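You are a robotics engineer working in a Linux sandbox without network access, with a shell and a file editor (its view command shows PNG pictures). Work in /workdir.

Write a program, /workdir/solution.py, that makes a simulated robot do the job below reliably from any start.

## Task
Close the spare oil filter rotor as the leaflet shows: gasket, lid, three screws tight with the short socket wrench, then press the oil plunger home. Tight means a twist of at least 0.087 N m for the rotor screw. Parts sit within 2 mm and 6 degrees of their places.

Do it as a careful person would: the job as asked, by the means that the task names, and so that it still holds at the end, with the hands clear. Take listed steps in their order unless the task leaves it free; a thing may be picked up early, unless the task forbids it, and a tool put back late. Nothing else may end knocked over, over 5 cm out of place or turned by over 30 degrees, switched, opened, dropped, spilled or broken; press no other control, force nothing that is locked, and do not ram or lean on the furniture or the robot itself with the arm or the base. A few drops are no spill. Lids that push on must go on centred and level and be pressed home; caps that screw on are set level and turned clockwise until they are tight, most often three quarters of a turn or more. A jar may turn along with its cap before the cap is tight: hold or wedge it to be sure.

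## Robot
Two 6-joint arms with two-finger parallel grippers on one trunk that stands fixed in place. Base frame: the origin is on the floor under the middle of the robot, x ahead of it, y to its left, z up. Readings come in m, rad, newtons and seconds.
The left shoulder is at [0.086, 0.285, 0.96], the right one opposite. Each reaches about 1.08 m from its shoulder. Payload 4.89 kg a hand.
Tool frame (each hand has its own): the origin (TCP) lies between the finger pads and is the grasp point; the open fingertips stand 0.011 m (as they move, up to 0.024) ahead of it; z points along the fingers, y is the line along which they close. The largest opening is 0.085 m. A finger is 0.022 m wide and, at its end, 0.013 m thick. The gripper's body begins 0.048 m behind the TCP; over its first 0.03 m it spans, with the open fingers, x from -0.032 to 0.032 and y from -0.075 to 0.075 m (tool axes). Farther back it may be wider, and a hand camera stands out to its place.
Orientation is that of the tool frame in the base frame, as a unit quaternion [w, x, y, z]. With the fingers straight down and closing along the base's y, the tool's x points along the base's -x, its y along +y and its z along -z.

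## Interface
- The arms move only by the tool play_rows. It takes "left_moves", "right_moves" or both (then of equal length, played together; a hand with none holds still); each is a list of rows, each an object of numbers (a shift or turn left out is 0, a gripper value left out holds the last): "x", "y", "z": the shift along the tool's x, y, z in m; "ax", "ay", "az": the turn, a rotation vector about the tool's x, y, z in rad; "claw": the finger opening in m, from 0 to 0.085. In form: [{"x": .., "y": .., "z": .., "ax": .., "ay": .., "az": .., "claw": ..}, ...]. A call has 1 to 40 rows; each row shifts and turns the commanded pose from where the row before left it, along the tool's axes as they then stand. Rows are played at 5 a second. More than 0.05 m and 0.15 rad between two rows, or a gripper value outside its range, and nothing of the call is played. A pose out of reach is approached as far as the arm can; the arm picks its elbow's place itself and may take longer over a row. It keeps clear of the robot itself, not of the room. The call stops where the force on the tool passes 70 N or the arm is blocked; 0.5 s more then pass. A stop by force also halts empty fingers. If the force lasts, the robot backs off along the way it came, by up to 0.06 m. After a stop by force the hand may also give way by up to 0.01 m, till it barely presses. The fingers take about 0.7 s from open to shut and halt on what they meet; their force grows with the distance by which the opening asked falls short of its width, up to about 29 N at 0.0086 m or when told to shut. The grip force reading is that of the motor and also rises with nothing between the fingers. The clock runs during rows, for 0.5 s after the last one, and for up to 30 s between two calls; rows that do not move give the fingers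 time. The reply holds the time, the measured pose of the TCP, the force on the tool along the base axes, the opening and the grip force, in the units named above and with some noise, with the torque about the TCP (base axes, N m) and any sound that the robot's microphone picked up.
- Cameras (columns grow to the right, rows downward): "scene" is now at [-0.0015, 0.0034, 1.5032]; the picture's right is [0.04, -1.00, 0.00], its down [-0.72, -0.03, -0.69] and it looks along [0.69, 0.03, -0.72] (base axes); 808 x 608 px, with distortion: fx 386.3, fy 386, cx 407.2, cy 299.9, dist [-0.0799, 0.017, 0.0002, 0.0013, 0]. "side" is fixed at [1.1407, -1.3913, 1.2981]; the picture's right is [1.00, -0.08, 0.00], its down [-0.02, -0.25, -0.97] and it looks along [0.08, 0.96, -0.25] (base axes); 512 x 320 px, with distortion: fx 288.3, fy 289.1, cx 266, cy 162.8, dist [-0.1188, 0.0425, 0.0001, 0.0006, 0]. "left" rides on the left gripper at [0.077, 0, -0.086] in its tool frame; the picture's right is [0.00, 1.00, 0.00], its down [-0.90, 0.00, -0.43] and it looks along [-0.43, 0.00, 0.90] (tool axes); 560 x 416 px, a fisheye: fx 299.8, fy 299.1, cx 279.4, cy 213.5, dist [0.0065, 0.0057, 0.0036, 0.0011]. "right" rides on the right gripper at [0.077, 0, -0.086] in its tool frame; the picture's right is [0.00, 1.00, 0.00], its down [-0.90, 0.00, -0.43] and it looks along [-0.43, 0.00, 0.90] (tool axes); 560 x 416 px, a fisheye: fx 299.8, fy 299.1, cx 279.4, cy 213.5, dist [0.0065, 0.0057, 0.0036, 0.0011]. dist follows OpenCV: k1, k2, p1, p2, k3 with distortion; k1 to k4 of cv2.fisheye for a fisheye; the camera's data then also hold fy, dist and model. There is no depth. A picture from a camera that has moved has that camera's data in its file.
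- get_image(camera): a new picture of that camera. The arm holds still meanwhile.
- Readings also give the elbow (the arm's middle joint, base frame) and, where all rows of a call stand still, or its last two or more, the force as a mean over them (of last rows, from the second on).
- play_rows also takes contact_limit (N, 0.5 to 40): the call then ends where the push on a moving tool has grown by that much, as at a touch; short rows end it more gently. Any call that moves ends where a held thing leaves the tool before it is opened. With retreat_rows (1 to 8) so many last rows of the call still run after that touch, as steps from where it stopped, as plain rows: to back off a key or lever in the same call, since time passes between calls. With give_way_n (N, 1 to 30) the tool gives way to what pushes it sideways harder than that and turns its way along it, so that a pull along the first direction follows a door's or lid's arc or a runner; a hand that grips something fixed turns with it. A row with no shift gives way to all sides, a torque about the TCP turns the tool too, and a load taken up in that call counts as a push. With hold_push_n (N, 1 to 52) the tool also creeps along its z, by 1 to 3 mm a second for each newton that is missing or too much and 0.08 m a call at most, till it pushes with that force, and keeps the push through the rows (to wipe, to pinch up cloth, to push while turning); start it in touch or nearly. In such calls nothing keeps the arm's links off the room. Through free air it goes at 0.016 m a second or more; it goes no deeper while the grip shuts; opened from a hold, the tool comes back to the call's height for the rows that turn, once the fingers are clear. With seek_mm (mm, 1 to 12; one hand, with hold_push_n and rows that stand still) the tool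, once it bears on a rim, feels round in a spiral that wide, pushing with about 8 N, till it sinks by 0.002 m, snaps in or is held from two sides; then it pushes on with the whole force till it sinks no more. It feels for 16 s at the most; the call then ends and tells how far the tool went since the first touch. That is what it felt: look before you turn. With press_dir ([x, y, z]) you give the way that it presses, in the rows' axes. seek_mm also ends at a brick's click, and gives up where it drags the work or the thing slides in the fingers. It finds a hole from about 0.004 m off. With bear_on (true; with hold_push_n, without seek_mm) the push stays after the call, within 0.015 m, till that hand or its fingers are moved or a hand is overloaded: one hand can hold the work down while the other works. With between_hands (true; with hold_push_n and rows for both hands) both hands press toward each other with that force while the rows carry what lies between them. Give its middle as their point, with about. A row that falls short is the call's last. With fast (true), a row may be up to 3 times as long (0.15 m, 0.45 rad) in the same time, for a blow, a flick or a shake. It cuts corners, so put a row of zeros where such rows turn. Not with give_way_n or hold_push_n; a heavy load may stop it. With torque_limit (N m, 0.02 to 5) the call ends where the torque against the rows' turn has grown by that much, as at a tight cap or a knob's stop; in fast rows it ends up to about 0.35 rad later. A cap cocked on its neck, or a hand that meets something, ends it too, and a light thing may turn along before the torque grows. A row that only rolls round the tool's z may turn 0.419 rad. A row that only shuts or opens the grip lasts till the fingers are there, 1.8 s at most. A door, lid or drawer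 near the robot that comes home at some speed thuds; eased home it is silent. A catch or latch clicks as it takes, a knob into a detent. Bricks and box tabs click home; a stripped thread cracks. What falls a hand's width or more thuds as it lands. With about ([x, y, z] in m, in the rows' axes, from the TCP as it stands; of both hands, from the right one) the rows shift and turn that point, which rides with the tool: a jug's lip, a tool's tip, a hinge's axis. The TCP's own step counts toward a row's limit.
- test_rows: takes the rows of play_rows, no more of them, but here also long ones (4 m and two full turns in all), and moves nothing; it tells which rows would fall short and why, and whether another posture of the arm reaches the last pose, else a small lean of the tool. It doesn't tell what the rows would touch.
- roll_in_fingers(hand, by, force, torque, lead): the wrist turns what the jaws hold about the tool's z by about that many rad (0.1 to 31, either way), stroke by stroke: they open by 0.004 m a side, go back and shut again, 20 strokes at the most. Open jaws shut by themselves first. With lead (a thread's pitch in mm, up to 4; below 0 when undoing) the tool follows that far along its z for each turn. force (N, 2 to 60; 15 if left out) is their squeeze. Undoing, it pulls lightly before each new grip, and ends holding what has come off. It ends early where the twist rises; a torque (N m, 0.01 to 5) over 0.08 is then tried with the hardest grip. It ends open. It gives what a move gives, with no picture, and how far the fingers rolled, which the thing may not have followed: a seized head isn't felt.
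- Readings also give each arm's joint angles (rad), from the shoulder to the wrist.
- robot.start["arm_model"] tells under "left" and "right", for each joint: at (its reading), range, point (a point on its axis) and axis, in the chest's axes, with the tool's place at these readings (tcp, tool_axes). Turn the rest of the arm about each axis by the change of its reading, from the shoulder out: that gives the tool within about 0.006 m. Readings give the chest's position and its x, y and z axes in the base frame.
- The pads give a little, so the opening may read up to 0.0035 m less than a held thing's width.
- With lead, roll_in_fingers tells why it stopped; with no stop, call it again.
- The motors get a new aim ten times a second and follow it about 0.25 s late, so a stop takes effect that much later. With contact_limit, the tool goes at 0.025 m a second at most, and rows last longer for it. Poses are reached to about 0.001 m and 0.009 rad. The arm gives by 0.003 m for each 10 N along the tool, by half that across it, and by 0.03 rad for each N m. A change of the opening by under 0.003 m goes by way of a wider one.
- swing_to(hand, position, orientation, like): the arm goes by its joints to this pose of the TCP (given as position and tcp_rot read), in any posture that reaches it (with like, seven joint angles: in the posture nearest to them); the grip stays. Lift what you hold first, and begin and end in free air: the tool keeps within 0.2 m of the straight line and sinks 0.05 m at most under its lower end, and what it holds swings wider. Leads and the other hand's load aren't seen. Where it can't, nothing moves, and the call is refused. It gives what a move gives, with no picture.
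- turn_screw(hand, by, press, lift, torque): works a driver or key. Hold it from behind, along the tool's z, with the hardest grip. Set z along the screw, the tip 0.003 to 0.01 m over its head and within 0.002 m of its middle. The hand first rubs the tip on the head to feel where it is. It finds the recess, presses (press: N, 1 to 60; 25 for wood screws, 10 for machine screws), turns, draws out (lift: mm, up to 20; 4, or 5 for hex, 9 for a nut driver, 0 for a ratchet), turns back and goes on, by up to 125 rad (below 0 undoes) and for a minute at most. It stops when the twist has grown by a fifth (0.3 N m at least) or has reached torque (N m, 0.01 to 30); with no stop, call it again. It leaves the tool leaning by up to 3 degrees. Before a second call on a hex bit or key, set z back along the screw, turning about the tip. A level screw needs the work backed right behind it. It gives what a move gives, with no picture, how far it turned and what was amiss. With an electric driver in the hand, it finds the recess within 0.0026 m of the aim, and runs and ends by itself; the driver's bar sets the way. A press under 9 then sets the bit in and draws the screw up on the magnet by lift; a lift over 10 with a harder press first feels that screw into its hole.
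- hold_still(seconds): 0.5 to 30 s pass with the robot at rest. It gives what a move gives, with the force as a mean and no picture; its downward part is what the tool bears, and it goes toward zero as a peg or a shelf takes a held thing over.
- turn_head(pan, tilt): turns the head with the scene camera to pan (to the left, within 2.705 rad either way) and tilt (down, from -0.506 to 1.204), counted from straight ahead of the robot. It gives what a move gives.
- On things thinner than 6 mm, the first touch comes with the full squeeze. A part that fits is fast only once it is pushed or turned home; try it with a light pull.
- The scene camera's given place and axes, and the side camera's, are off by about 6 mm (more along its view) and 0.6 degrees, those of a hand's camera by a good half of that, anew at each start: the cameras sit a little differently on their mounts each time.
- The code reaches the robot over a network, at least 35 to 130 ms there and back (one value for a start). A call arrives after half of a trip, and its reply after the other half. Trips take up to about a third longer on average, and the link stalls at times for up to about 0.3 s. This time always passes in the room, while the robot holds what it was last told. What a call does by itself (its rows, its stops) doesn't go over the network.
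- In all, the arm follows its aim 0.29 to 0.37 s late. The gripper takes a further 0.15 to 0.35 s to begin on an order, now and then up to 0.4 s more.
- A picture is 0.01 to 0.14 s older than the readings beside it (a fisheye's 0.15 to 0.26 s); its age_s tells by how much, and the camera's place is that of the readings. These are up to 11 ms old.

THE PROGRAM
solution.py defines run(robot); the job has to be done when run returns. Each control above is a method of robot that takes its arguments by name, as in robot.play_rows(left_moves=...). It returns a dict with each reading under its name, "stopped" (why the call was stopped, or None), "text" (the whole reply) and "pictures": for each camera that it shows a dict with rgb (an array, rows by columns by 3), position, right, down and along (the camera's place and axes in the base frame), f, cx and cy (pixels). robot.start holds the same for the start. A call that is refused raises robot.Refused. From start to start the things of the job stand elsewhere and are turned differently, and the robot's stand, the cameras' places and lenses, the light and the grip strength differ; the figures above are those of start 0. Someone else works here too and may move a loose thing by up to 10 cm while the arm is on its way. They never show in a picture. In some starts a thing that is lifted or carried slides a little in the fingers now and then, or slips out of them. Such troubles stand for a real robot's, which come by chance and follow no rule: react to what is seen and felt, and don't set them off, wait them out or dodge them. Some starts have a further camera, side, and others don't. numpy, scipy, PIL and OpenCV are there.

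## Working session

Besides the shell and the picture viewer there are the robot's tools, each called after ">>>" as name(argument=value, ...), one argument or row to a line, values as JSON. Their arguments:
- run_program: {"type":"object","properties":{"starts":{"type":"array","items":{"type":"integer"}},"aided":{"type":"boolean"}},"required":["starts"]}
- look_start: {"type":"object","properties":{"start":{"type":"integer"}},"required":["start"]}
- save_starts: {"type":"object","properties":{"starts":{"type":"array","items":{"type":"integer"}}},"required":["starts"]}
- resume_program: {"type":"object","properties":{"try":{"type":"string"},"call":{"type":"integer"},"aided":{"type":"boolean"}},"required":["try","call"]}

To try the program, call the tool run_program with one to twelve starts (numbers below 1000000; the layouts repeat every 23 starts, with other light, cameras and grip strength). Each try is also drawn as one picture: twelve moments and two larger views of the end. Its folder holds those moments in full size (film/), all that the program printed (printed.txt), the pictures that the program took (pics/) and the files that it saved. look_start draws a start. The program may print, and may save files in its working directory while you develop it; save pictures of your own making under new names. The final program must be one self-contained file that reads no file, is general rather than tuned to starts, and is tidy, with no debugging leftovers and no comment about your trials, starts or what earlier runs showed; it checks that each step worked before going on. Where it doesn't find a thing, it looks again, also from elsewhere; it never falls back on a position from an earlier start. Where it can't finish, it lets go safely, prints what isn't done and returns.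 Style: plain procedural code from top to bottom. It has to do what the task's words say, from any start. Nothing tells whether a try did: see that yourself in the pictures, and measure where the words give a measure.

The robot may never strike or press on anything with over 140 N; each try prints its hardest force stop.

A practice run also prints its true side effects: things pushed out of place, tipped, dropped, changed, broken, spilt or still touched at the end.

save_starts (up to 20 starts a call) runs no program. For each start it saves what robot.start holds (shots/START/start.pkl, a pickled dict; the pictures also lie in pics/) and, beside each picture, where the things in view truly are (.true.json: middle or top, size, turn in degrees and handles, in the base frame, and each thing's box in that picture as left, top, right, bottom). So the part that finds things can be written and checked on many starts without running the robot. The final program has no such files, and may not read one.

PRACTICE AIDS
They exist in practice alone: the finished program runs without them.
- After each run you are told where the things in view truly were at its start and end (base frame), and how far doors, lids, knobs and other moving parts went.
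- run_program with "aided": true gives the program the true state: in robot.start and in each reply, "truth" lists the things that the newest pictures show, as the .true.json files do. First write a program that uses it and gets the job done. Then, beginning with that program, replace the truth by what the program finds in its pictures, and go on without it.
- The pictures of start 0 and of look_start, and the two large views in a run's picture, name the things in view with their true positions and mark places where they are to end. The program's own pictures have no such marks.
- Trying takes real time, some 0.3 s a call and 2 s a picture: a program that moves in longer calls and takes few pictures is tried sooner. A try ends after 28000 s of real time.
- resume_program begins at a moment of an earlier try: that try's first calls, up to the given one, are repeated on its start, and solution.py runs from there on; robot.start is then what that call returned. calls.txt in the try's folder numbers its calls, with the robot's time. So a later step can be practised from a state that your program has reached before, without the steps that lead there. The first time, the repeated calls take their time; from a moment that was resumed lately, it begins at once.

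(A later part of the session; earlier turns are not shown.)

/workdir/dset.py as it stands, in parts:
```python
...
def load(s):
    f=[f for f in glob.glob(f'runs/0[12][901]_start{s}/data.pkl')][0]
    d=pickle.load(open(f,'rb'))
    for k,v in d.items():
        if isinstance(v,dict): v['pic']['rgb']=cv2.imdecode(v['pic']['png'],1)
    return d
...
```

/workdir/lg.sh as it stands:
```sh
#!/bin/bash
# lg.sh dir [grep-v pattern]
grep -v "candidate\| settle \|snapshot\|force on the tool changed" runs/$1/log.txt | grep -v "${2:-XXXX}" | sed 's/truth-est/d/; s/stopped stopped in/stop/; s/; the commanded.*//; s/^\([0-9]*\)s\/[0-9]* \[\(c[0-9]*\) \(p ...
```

View /workdir/v/inhand.png

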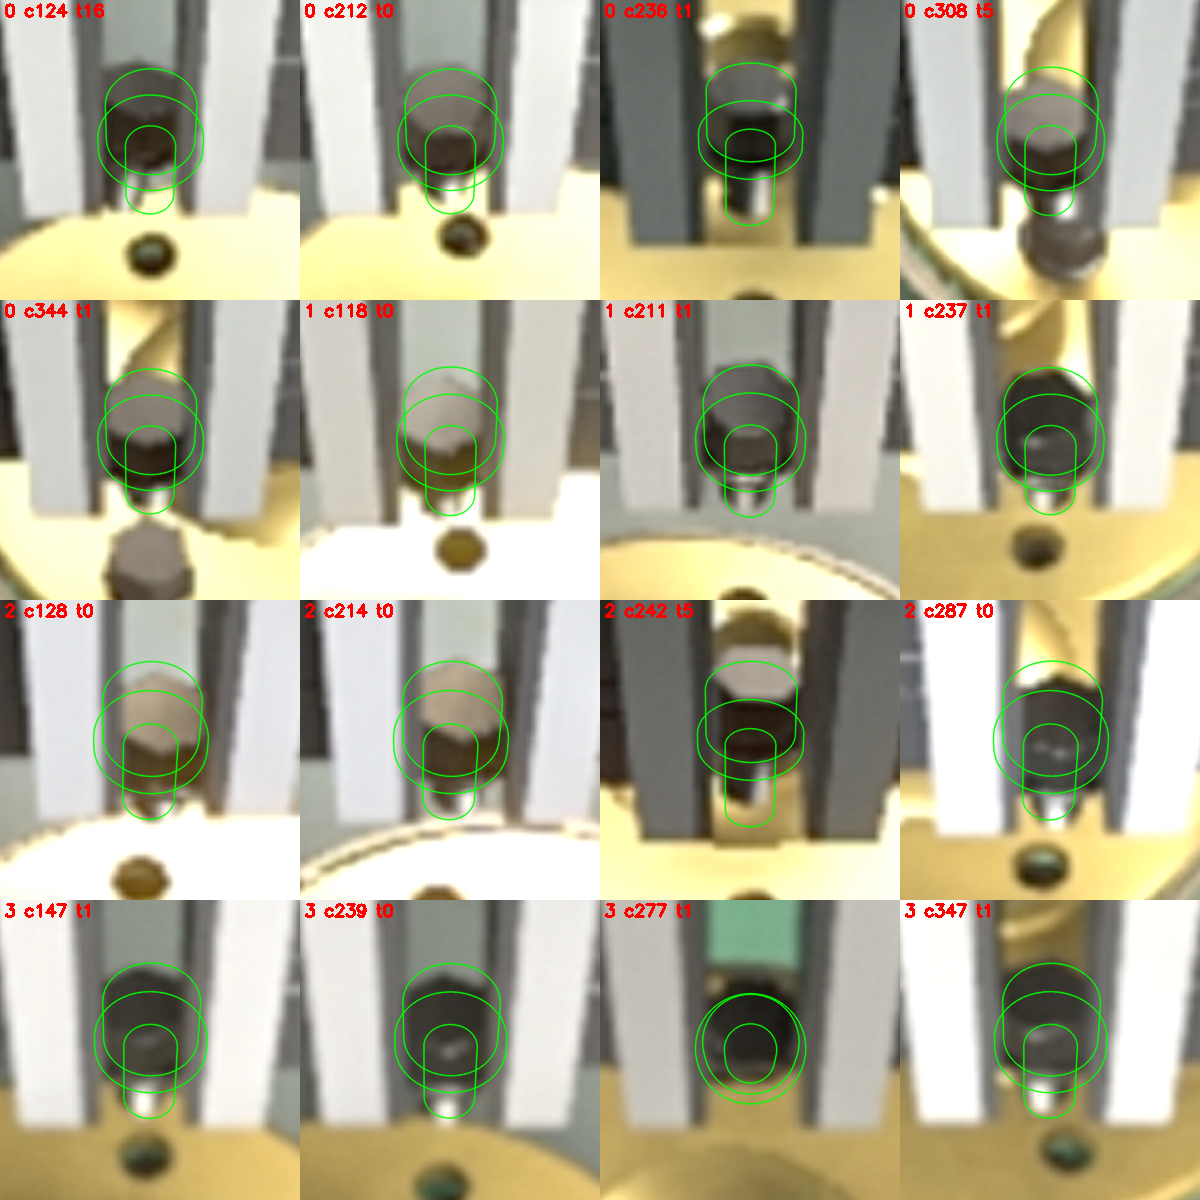

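```bash
cd /workdir && grep -n "left the tool\|sound" runs/023_start*/log.txt | cut -c1-200; ./lg.sh 023_start3 | grep "torque" | cut -c1-70 | tr '\n' ';' | sed 's/torque//g; s/c[0-9]*p[0-9]*//g'; echo; ./lg.sh 023_start1 | cut -c1-120 | sed -n 1,75p
```

```text
runs/023_start0/log.txt:138:358s/625 [c240 p34] stopped stopped in row 2 (right hand): the held thing left the tool; the commanded pose is now the measured one
runs/023_start0/log.txt:139:358s/625 [c240 p34] SNAG fit_screw stopped in row 2 (right hand): the held thing left the tool; the commanded pose is now the measured one
runs/023_start1/log.txt:167:380s/656 [c269 p39] stopped stopped in row 5 (left hand): the held thing left the tool; the commanded pose is now the measured one
runs/023_start1/log.txt:168:380s/656 [c269 p39] SNAG fit_screw stopped in row 5 (left hand): the held thing left the tool; the commanded pose is now the measured one
runs/023_start1/log.txt:223:458s/749 [c324 p47] stopped stopped in row 3 (left hand): the held thing left the tool; the commanded pose is now the measured one
runs/023_start1/log.txt:260:<run_path>.Snag: stopped in row 3 (left hand): the held thing left the tool; the commanded pose is now the measured one
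runs/023_start3/log.txt:64:155s/275 [c94 p25] stopped stopped in row 5 (left hand): the held thing left the tool; the commanded pose is now the measured one
runs/023_start3/log.txt:65:155s/275 [c94 p25] SNAG fit_lid stopped in row 5 (left hand): the held thing left the tool; the commanded pose is now the measured one
720  stop row 10 (right hand): the  grew by the amount as;723   -0.013 0.003 -1.365;728   0.08 0.003 -1.227;732   0.11 0.003 -1.086;737   0.117 0.003 -0.946;742   0.144 0.003 -0.808;746   0.157 0.003 -0.672;750   0.204 0.003 -0.532;755   0.28 0.003 -0.391;916  stop row 13 (right hand): the  grew by the amount as;919   -0.047 0.02 -0.956;924   0.068 0.02 -0.817;928   0.084 0.02 -0.677;933   0.124 0.02 -0.539;937   0.31 0.02 -0.405;1095  stop row 32 (right hand): the  grew by the amount a;1098   -0.021 0.021 1.669;1102   0.079 0.021 1.805;1107   0.079 0.021 1.944;1111   0.112 0.021 2.086;1116   0.142 0.021 2.224;1120   0.179 0.021 2.363;1125   0.219 0.021 2.501;1129   0.572 0.021 2.63;
54 c39p18 calibrate 37 0.3514
76 c49p21 rotor [0.7854,0.0706,0.792] 0.0117 [('g', 0.45), ('l', 0.74), ('w', 0.32), ('p', 0.66), ('s', 0.69), ('s', 0.6
76 c49p21 done study_bench
76 c49p21 plan gasket left room 10.7 tool [-0.1,-1.0,0.0] [0.0,0.0,-1.0]
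95 c52p22 still_there gasket [0.02,0.21] 0.53
95 c52p22 check gasket before d [-0.11,-0.7,0.25] tilt 0 yaw -65.0 24.1 [0.725,0.23,0.753]
110 c60p23 in hand gasket level [2.4,-1.9,0.0] [-0.0,0.0,5.56] 0.324
110 c60p23 in hand gasket free [1.64,-1.29,2.0] [-1.02,-0.52,5.55] 0.339
110 c60p23 check gasket in hand d [-1.64,0.89,3.05] tilt 5 yaw 155.0 -114.7 [0.783,0.07,0.822]
129 c78p24 laid gasket [-0.11,-0.83] -0.74 0.56 1.2
129 c78p24 check gasket laid d [-0.28,0.24,0.25] tilt 0 yaw 150.0 -120.7 [0.785,0.07,0.793]
129 c78p24 done fit_gasket
129 c78p24 plan lid left room 36.9 tool [-0.73,0.68,0.0] [0.0,0.0,-1.0]
134 c82p25 still_there lid [0.05,0.02] 0.52
134 c82p25 check lid before d [-0.52,-0.9,0.25] tilt 0 yaw 107.0 -42.7 [0.837,0.197,0.752]
152 c96p26 in hand lid level [-0.24,0.55,0.0] [0.0,0.0,-0.29] 0.417
152 c96p26 in hand lid free [-0.13,0.6,0.0] [0.0,0.0,-0.29] 0.396
152 c96p26 check lid in hand d [-0.34,-0.99,0.49] tilt 0 yaw 150.0 0.1 [0.784,0.072,0.823]
160 c101p26 lid down [-0.82,0.16,0.3]
162 c104p27 laid lid [0.56,0.21] -0.29 0.52 0.7
162 c104p27 check lid laid d [-0.95,-0.8,0.25] tilt 0 yaw 150.0 -0.3 [0.785,0.07,0.8]
162 c104p27 done fit_lid
162 c104p27 plan screw right room 33.1 tool [-1.0,0.0,0.0] [0.0,0.0,-1.0]
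162 c104p27 plan screw left room 37.3 tool [-0.97,0.26,0.0] [0.0,0.0,-1.0]
162 c104p27 plan screw left room 15.2 tool [-1.0,0.0,0.0] [0.0,0.0,-1.0]
170 c108p28 still_there screw [0.56,-0.27] 0.62
170 c108p28 check screw before d [-0.58,-0.27,0.15] tilt 0 yaw -30.0 0.0 [0.674,0.155,0.748]
184 c118p29 check screw held d [-0.64,0.47,-0.85] tilt 0 yaw -77.0 -15.2 [0.812,0.073,0.816]
194 c126p29 insert 0 0 [0.18,-0.76,1.1]
206 c137p29 insert 1 0 [-1.18,-0.63,1.5]
212 c142p29 insert -1 0 [0.69,0.61,5.6]
226 c154p29 insert 0 1 [-1.08,-0.52,1.59]
238 c165p29 insert 0 -1 [-0.01,-0.93,1.8]
246 c172p29 insert 2 0 [-1.11,-0.28,2.4]
251 c176p29 insert -2 0 [1.69,-0.78,2.9]
260 c184p29 insert 3 0 [-2.85,0.34,7.3]
267 c190p29 insert -3 0 [2.85,-0.66,7.4]
268 c191p29 SNAG fit_screw the hole was not found
283 c199p29 plan screw right room 33.1 tool [-1.0,0.0,0.0] [0.0,0.0,-1.0]
283 c199p29 plan screw left room 37.3 tool [-0.97,0.26,0.0] [0.0,0.0,-1.0]
288 c202p30 still_there screw [0.67,-0.02] 0.66
288 c202p30 check screw before d [-0.29,-0.83,0.15] tilt 0 yaw -81.0 0.0 [0.722,-0.229,0.748]
302 c211p31 check screw held d [-0.52,-0.2,0.24] tilt 1 yaw -65.0 14.9 [0.815,0.071,0.823]
309 c217p31 insert 0 0 [-0.84,-0.49,0.3]
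312 c220p32 check screw set d [-0.39,-0.6,0.15] tilt 0 yaw -24.0 15.0 [0.813,0.07,0.8]
312 c220p32 done fit_screw
312 c220p32 plan screw left room 37.3 tool [-0.97,0.26,0.0] [0.0,0.0,-1.0]
319 c224p33 still_there screw [0.62,0.52] 0.65
319 c224p33 check screw before d [-0.56,-0.43,0.15] tilt 0 yaw 143.0 0.0 [0.674,0.038,0.748]
337 c237p34 check screw held d [0.04,-0.47,-0.56] tilt 1 yaw -157.0 59.9 [0.771,0.044,0.817]
342 c241p34 insert 0 0 [1.82,0.13,0.2]
345 c244p35 check screw set d [-0.39,-0.34,0.15] tilt 0 yaw -162.0 60.0 [0.771,0.046,0.8]
345 c244p35 done fit_screw
357 c254p38 search screw [0.6764,0.1479,0.7471] [0.91,-0.38,-0.19] 0.6511
357 c254p38 plan screw left room 19.5 tool [-0.91,0.38,0.19] [-0.18,0.07,-0.98]
364 c257p39 still_there screw [-0.47,0.33] 0.58
364 c257p39 check screw before d [-0.7,0.74,-1.3] tilt 71 yaw 61.0 162.1 [0.683,0.145,0.744]
380 c269p39 stop row 5 (left hand): the held thing left the tool
380 c269p39 SNAG fit_screw stopped in row 5 (left hand): the held thing left the tool
397 c282p42 search screw [0.7202,0.122,0.7471] [-0.69,0.69,-0.19] 0.6854
397 c282p42 plan screw left room -3.5 tool [-0.69,0.69,-0.19] [0.13,-0.13,-0.98]
404 c285p43 still_there screw [-0.45,0.62] 0.72
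404 c285p43 check screw before d [-0.04,-1.21,-0.3] tilt 100 yaw 54.0 -49.6 [0.714,0.127,0.745]
408 c287p43 blocked screw [0.21,0.82,5.5]
408 c287p43 plan screw left room -3.6 tool [-0.64,0.75,-0.19] [0.12,-0.15,-0.98]
412 c291p44 still_there screw [-0.4,0.87] 0.8
412 c291p44 check screw before d [-0.14,-1.32,-0.3] tilt 100 yaw 54.0 -49.6 [0.714,0.127,0.745]
417 c293p44 blocked screw [-1.79,0.21,3.3]
417 c293p44 plan screw left room -3.6 tool [-0.64,0.75,-0.19] [0.12,-0.15,-0.98]
422 c297p45 still_there screw [-0.44,0.39] 0.81
422 c297p45 check screw before d [-0.1,-1.17,-0.3] tilt 100 yaw 54.0 -49.6 [0.714,0.127,0.745]
426 c299p45 blocked screw [0.35,1.56,3.2]
426 c299p45 plan screw left room -3.6 tool [-0.64,0.75,-0.19] [0.12,-0.15,-0.98]
430 c303p46 still_there screw [-0.22,0.66] 0.81
430 c303p46 check screw before d [-0.15,-1.26,-0.3] tilt 100 yaw 54.0 -49.6 [0.714,0.127,0.745]
```

```bash
cd /workdir && grep -v candidate runs/023_start1/log.txt | sed -n '/c303 /,$p' | cut -c1-190 | head -24; sed -n '303,324p' runs/023_start1/calls.txt | tr '\n' ';'; grep -v candidate runs/023_start0/log.txt | sed -n '/c236 /,/c245 /p' | cut -c1-170
```

```text
430s/721 [c303 p46] still_there screw [-0.22,0.66] 0.81
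430s/721 [c303 p46] check screw before truth-est [-0.15,-1.26,-0.3] tilt 100 yaw 54.0 -49.6 [0.714,0.127,0.745]
434s/725 [c305 p46] stopped stopped in row 12 (left hand): the force on the tool changed by as much as was asked; the commanded pose now l
434s/725 [c305 p46] blocked screw [0.7,-0.93,6.0]
434s/725 [c305 p46] plan screw left room -3.6 tool [-0.64,0.75,-0.19] [0.12,-0.15,-0.98]
439s/731 [c309 p47] still_there screw [-0.19,0.66] 0.8
439s/731 [c309 p47] check screw before truth-est [-0.23,-1.31,-0.3] tilt 100 yaw 54.0 -49.6 [0.714,0.127,0.745]
455s/747 [c322 p47] settle 9 [-0.52,-1.32,-1.6] [-6.54,5.11,-3.61]
457s/748 [c323 p47] stopped stopped in row 1 (left hand): the force on the tool passed its limit at 70 N (the readings are from after the 
457s/748 [c323 p47] SNAG fit_screw stopped in row 1 (left hand): the force on the tool passed its limit at 70 N (the readings are from after the stop); the commanded pose is now the measured
458s/749 [c324 p47] stopped stopped in row 3 (left hand): the held thing left the tool; the commanded pose is now the measured one
458s/749 [c324 p47] CRASH Traceback (most recent call last):
  File "solution.py", line 1326, in run
    step()
    ~~~~^^
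  File "solution.py", line 1144, in fit_screw
    hand = pick_up("screw", seats)
  File "solution.py", line 998, in pick_up
    if not shut(hand, width):
           ~~~~^^^^^^^^^^^^^
  File "solution.py", line 942, in shut
    play(hand, [{"claw": 0.069 if width > 0.07 else 0.0}])
    ~~~~^^^^^^^^^^^^^^^^^^^^^^^^^^^^^^^^^^^^^^^^^^^^^^^^^^
  File "solution.py", line 160, in play
303 430.4 s get_image;304 431.6 s play_rows;305 434.4 s play_rows;306 436.4 s play_rows;307 437.4 s play_rows;308 439.1 s play_rows;309 439.1 s get_image;310 440.3 s play_rows;311 443.4 s play_rows;312 444.4 s play_rows;313 445.5 s play_rows;314 446.6 s play_rows;315 447.6 s play_rows;316 448.7 s play_rows;317 449.8 s play_rows;318 451.1 s play_rows;319 452.2 s play_rows;320 453.2 s play_rows;321 454.3 s play_rows;322 455.4 s play_rows;323 456.6 s play_rows;324 457.7 s play_rows;353s/618 [c236 p34] snapshot screw in hand
353s/618 [c236 p34] check screw held truth-est [-0.0,0.33,0.35] tilt 1 yaw -24.0 -60.1 [0.721,0.096,0.821]
355s/621 [c238 p34] settle 1 [0.15,0.09,0.3] [-0.71,0.55,0.86]
357s/623 [c239 p34] stopped stopped in row 6 (right hand): the force on the tool changed by as much as was asked; the commanded pose now l
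357s/623 [c239 p34] insert 0 0 [0.29,-0.43,4.49]
358s/625 [c240 p34] stopped stopped in row 2 (right hand): the held thing left the tool; the commanded pose is now the measured one
358s/625 [c240 p34] SNAG fit_screw stopped in row 2 (right hand): the held thing left the tool; the commanded pose is now the measured one
377s/653 [c253 p37] search screw [0.6226,0.139,0.74] [0.0,0.0,1.0] 0.6181
377s/653 [c253 p37] plan screw left room 26.0 tool [-0.97,0.26,0.0] [0.0,0.0,-1.0]
385s/662 [c256 p38] still_there screw [-3.63,2.21] 0.32
385s/662 [c256 p38] check screw before truth-est [-3.55,2.84,-3.85] tilt 70 yaw -138.0 0.0 [0.619,0.142,0.744]
401s/677 [c268 p38] settle 9 [0.25,-0.54,0.5] [1.98,-0.26,3.04]
402s/679 [c269 p38] missed screw 0.0
419s/703 [c280 p41] search screw [0.6142,0.1487,0.7471] [0.69,-0.69,-0.19] 0.6448
419s/703 [c280 p41] plan screw left room 27.8 tool [-0.69,0.69,0.19] [-0.13,0.13,-0.98]
426s/711 [c283 p42] still_there screw [-0.11,0.37] 0.58
426s/711 [c283 p42] check screw before truth-est [-0.26,0.18,-1.3] tilt 71 yaw -136.0 137.3 [0.62,0.143,0.744]
440s/724 [c293 p42] settle 7 [0.42,0.38,0.4] [-1.93,1.31,-0.58]
448s/736 [c298 p43] snapshot handover
452s/742 [c302 p43] settle 3 [0.26,-0.35,-0.02] [-1.85,0.31,4.46]
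457s/747 [c305 p43] handed over 0.0084
463s/759 [c308 p44] snapshot screw in hand
463s/759 [c308 p44] check screw held truth-est [0.08,-0.83,-0.56] tilt 5 yaw 149.0 -120.0 [0.721,0.096,0.818]
472s/774 [c316 p44] stopped stopped in row 2 (right hand): the force on the tool passed its limit at 74 N (the readings are from after the
472s/774 [c316 p44] SNAG fit_screw stopped in row 2 (right hand): the force on the tool passed its limit at 74 N (the readings are from after the stop); the commanded pos
485s/793 [c321 p44] stopped stopped in row 20 (right hand): the force on the tool changed by as much as was asked; the commanded pose now 
503s/820 [c333 p47] search screw [0.6154,0.1483,0.74] [0.0,0.0,1.0] 0.5543
503s/821 [c333 p47] plan screw left room 23.0 tool [-0.97,0.26,0.0] [0.0,0.0,-1.0]
511s/830 [c336 p48] still_there screw [-0.41,0.28] 0.63
511s/830 [c336 p48] check screw before truth-est [-0.22,-0.47,0.15] tilt 0 yaw -90.0 0.0 [0.615,0.148,0.748]
516s/836 [c339 p48] settle 0 [0.22,-0.13,-0.0] [1.98,-0.26,-0.93]
523s/847 [c344 p49] snapshot screw in hand
523s/847 [c344 p49] check screw held truth-est [-0.2,0.03,-0.26] tilt 1 yaw -88.0 -15.3 [0.722,0.094,0.824]
532s/863 [c352 p49] stopped stopped in row 2 (left hand): the force on the tool passed its limit at 74 N (the readings are from after the 
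532s/863 [c352 p49] SNAG fit_screw stopped in row 2 (left hand): the force on the tool passed its limit at 74 N (the readings are from after the stop); the commanded pose
550s/890 [c361 p49] end
```

```bash
cd /workdir && cat src/x_q.py t_q.py | head -60; grep -h "stopped" runs/02[35]*/log.txt | sed 's/.*stopped stopped in row [0-9]* ([a-z]* hand)://' | sort | uniq -c; ls runs/024_start0; cut -c1-200 runs/024_start0/printed.txt | head
```

```text
def run(robot):
    state.update(robot=robot, now=dict(robot.start), arms=robot.start["arm_model"], held={}, mount={hand: np.zeros(6) for hand in HANDS})
    h='left'; move(h,np.array([0.76,0.07,0.88]),attitude(0.3),claw=0.0); order('hold_still',seconds=1)
    p0,R0=pose(h); cmd=np.zeros(3); L=[]
    def go(tag,rows,**k):
        nonlocal cmd
        order('play_rows',left_moves=rows,**k)
        for r in rows: cmd=cmd+[r.get(a,0) for a in 'xyz']
        p,R=pose(h); L.append((tag,cmd*1e3,R0.T@(p-p0)*1e3,rotation_vector(R0.T@R)*1e3,state['now']['left_joint angles']))
    for i in range(14): go('x',[{'x':0.0002}])
    for i in range(3): go('wait',[{},{}])
    for i in range(14): go('-x',[{'x':-0.0002}])
    for i in range(10): go('y',[{'y':0.0003}])
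    go('y',[{'y':-0.003}])
    for a in 'xyz':
        for s in (1,-1):
            go('back'+a,[{a:0.004*s},{a:-0.004*s},{}])
    for i in range(10): go('z',[{'z':0.001}])
    for i in range(6): go('z5',[{'z':-0.005},{}])
    for i in range(8): go('xz',[{'z':-0.004,'x':0.0002},{'z':0.004},{}])
    pickle.dump(L,open('q.pkl','wb'))
import pickle; from kin import *
np.set_printoptions(linewidth=200,precision=1,suppress=True,sign=' ',floatmode='fixed')
log,am=pickle.load(open('runs/007_start0/log.pkl','rb')); m=am['left']; u=np.radians(.1); I=[0,1,3,4,5,6]; qp=None
for tag,p,R,(pm,Rm),q,t in log:
    qc=ik(m,p,R,q); 
    print(tag.ljust(5),t,'frac mm',(p*1e3+.5)%1-.5,'e',(pm-p)*1e3,'rot',Rot.from_matrix(Rm@R.T).as_rotvec()*1e3,'fk',(fk(m,np.round(np.array(q)/u)*u)[0]-pm)*1e3,'dq',((np.round(np.array(q)/u)*u-qc)/u)[I], 'dir',''.join('+' if v>0 else '-' for v in (qc-qp)[I]) if qp is not None else ''); qp=qc
      1     raise Snag(reply["stopped"])
      1     raise Snag(stopped)
      4  it sank and bears again, or is held from two sides; the commanded pose is now th
      7  the force on the tool changed by as much as was asked; the commanded pose now 
     74  the force on the tool changed by as much as was asked; the commanded pose now l
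     38  the force on the tool changed by as much as was asked; the commanded pose now li
      1  the force on the tool passed its limit at 70 N (the readings are from after the 
      1  the force on the tool passed its limit at 74 N (the readings are from after the
      1  the force on the tool passed its limit at 74 N (the readings are from after the 
      4  the held thing left the tool; the commanded pose is now the measured one
      6  the torque grew by the amount asked; the commanded pose is now the measured on
      1 155s/275 [c94 p25] SNAG fit_lid stopped in row 5 (left hand): the held thing left the tool; the commanded pose is now the measured one
      1 358s/625 [c240 p34] SNAG fit_screw stopped in row 2 (right hand): the held thing left the tool; the commanded pose is now the measured one
      1 380s/656 [c269 p39] SNAG fit_screw stopped in row 5 (left hand): the held thing left the tool; the commanded pose is now the measured one
      1 457s/748 [c323 p47] SNAG fit_screw stopped in row 1 (left hand): the force on the tool passed its limit at 70 N (the readings are from after the stop); the commanded pose is now the measured one
      1 472s/774 [c316 p44] SNAG fit_screw stopped in row 2 (right hand): the force on the tool passed its limit at 74 N (the readings are from after the stop); the commanded pose is now the measured one
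      1 532s/863 [c352 p49] SNAG fit_screw stopped in row 2 (left hand): the force on the tool passed its limit at 74 N (the readings are from after the stop); the commanded pose is now the measured one
      1 <run_path>.Snag: stopped in row 1 (left hand): the force on the tool passed its limit at 70 N (the readings are from after the stop); the commanded pose is now the measured one
      1 <run_path>.Snag: stopped in row 3 (left hand): the held thing left the tool; the commanded pose is now the measured one
calls.txt
film
film.png
pics
printed.txt
q.pkl
solution.py
```

```bash
cd /workdir && python3 -c "
import pickle,numpy as np
np.set_printoptions(precision=1,suppress=True,sign=' ',floatmode='fixed')
L=pickle.load(open('runs/024_start0/q.pkl','rb'))
out=[]
for tag,c,m,r,q in L: out.append(f'{tag[:5]} {m-c}')
print('; '.join(out))
E=np.array([m-c for _,c,m,_,_ in L]); print(E.mean(0),E.std(0))
"; grep -rh "commanded pose now" runs/0*/printed.txt | head -3 | cut -c1-400; grep -h "settle" runs/023*/log.txt | awk '{print $5}' | sort -n | uniq -c | tr '\n' ';'
```

```text
x [-0.2  0.0  0.0]; x [-0.5  0.1  0.9]; x [ 0.1  0.3  0.9]; x [-0.1  0.3  0.9]; x [ 0.8  0.5  1.1]; x [ 0.6  0.5  1.1]; x [ 0.4  0.5  1.1]; x [ 0.2  0.5  1.1]; x [ 0.9  0.6  0.9]; x [ 0.7  0.6  1.0]; x [ 0.5  0.6  0.9]; x [ 0.3  0.6  1.0]; x [ 0.1  0.6  1.0]; x [-0.1  0.6  0.9]; wait [-0.1  0.6  0.9]; wait [-0.1  0.6  0.9]; wait [-0.1  0.6  1.0]; -x [ 1.1  1.0 -0.0]; -x [ 0.9  1.1  0.4]; -x [ 0.2  0.8  0.6]; -x [ 0.5  0.9  0.5]; -x [ 0.5  0.9  1.5]; -x [ 0.8  1.1  1.4]; -x [ 1.0  1.0  1.4]; -x [ 0.4  0.4  0.5]; -x [ 0.6  0.4  0.5]; -x [ 0.8  0.4  0.5]; -x [ 0.7  1.3  0.4]; -x [ 0.9  1.3  0.4]; -x [ 0.8  0.3  0.4]; -x [ 0.8  0.5  0.2]; y [ 0.9  0.2  0.3]; y [ 0.5  0.9  0.4]; y [ 0.5  0.6  0.5]; y [ 0.3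  1.1  0.3]; y [ 0.5  0.6  0.5]; y [ 0.8  1.6  0.6]; y [ 1.1  0.9  0.6]; y [ 1.1  0.6  0.6]; y [ 1.1  0.3  0.6]; y [ 0.9  1.0  0.6]; y [ 0.6  0.6  0.7]; backx [ 0.3 -0.1  0.8]; backx [ 0.0  0.5  0.7]; backy [ 1.1  0.1  0.7]; backy [ 0.2  0.6  0.7]; backz [ 0.9  0.7  0.4]; backz [ 0.0  0.3  1.2]; z [ 0.0  0.3  0.2]; z [-0.1  0.2  0.2]; z [ 0.0  0.2  0.1]; z [ 0.1  0.5  0.1]; z [ 0.9  0.7  0.9]; z [ 0.9  0.7 -0.0]; z [ 0.8  0.6  0.1]; z [ 1.0  0.4  0.5]; z [ 0.9  0.7  0.7]; z [ 0.5  1.7  0.7]; z5 [ 0.5  1.7 -0.4]; z5 [ 0.5  1.6  0.4]; z5 [ 0.7  1.4  0.4]; z5 [ 0.9  1.4  0.5]; z5 [ 0.8  1.5  0.4]; z5 [ 0.8  1.6  0.4]; xz [ 0.7  1.1  0.4]; xz [ 0.5  1.1  0.2]; xz [ 0.2  0.8 -0.0]; xz [ 0.0  0.8  0.3]; xz [ 0.9  1.0 -0.5]; xz [-0.0  0.6  0.1]; xz [-0.2  0.6  0.5]; xz [-0.5  0.4  0.6]
[ 0.5  0.7  0.6] [ 0.4  0.4  0.4]
stopped in row 9 (left hand): the force on the tool changed by as much as was asked; the commanded pose now lies on the row's line, as far along as the tool got
stopped in row 8 (left hand): the force on the tool changed by as much as was asked; the commanded pose now lies on the row's line, as far along as the tool got
stopped in row 9 (left hand): the force on the tool changed by as much as was asked; the commanded pose now lies on the row's line, as far along as the tool got
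     10 0;     13 1;     25 2;     27 3;     20 4;     24 5;     22 6;     14 7;     14 8;     10 9;
```

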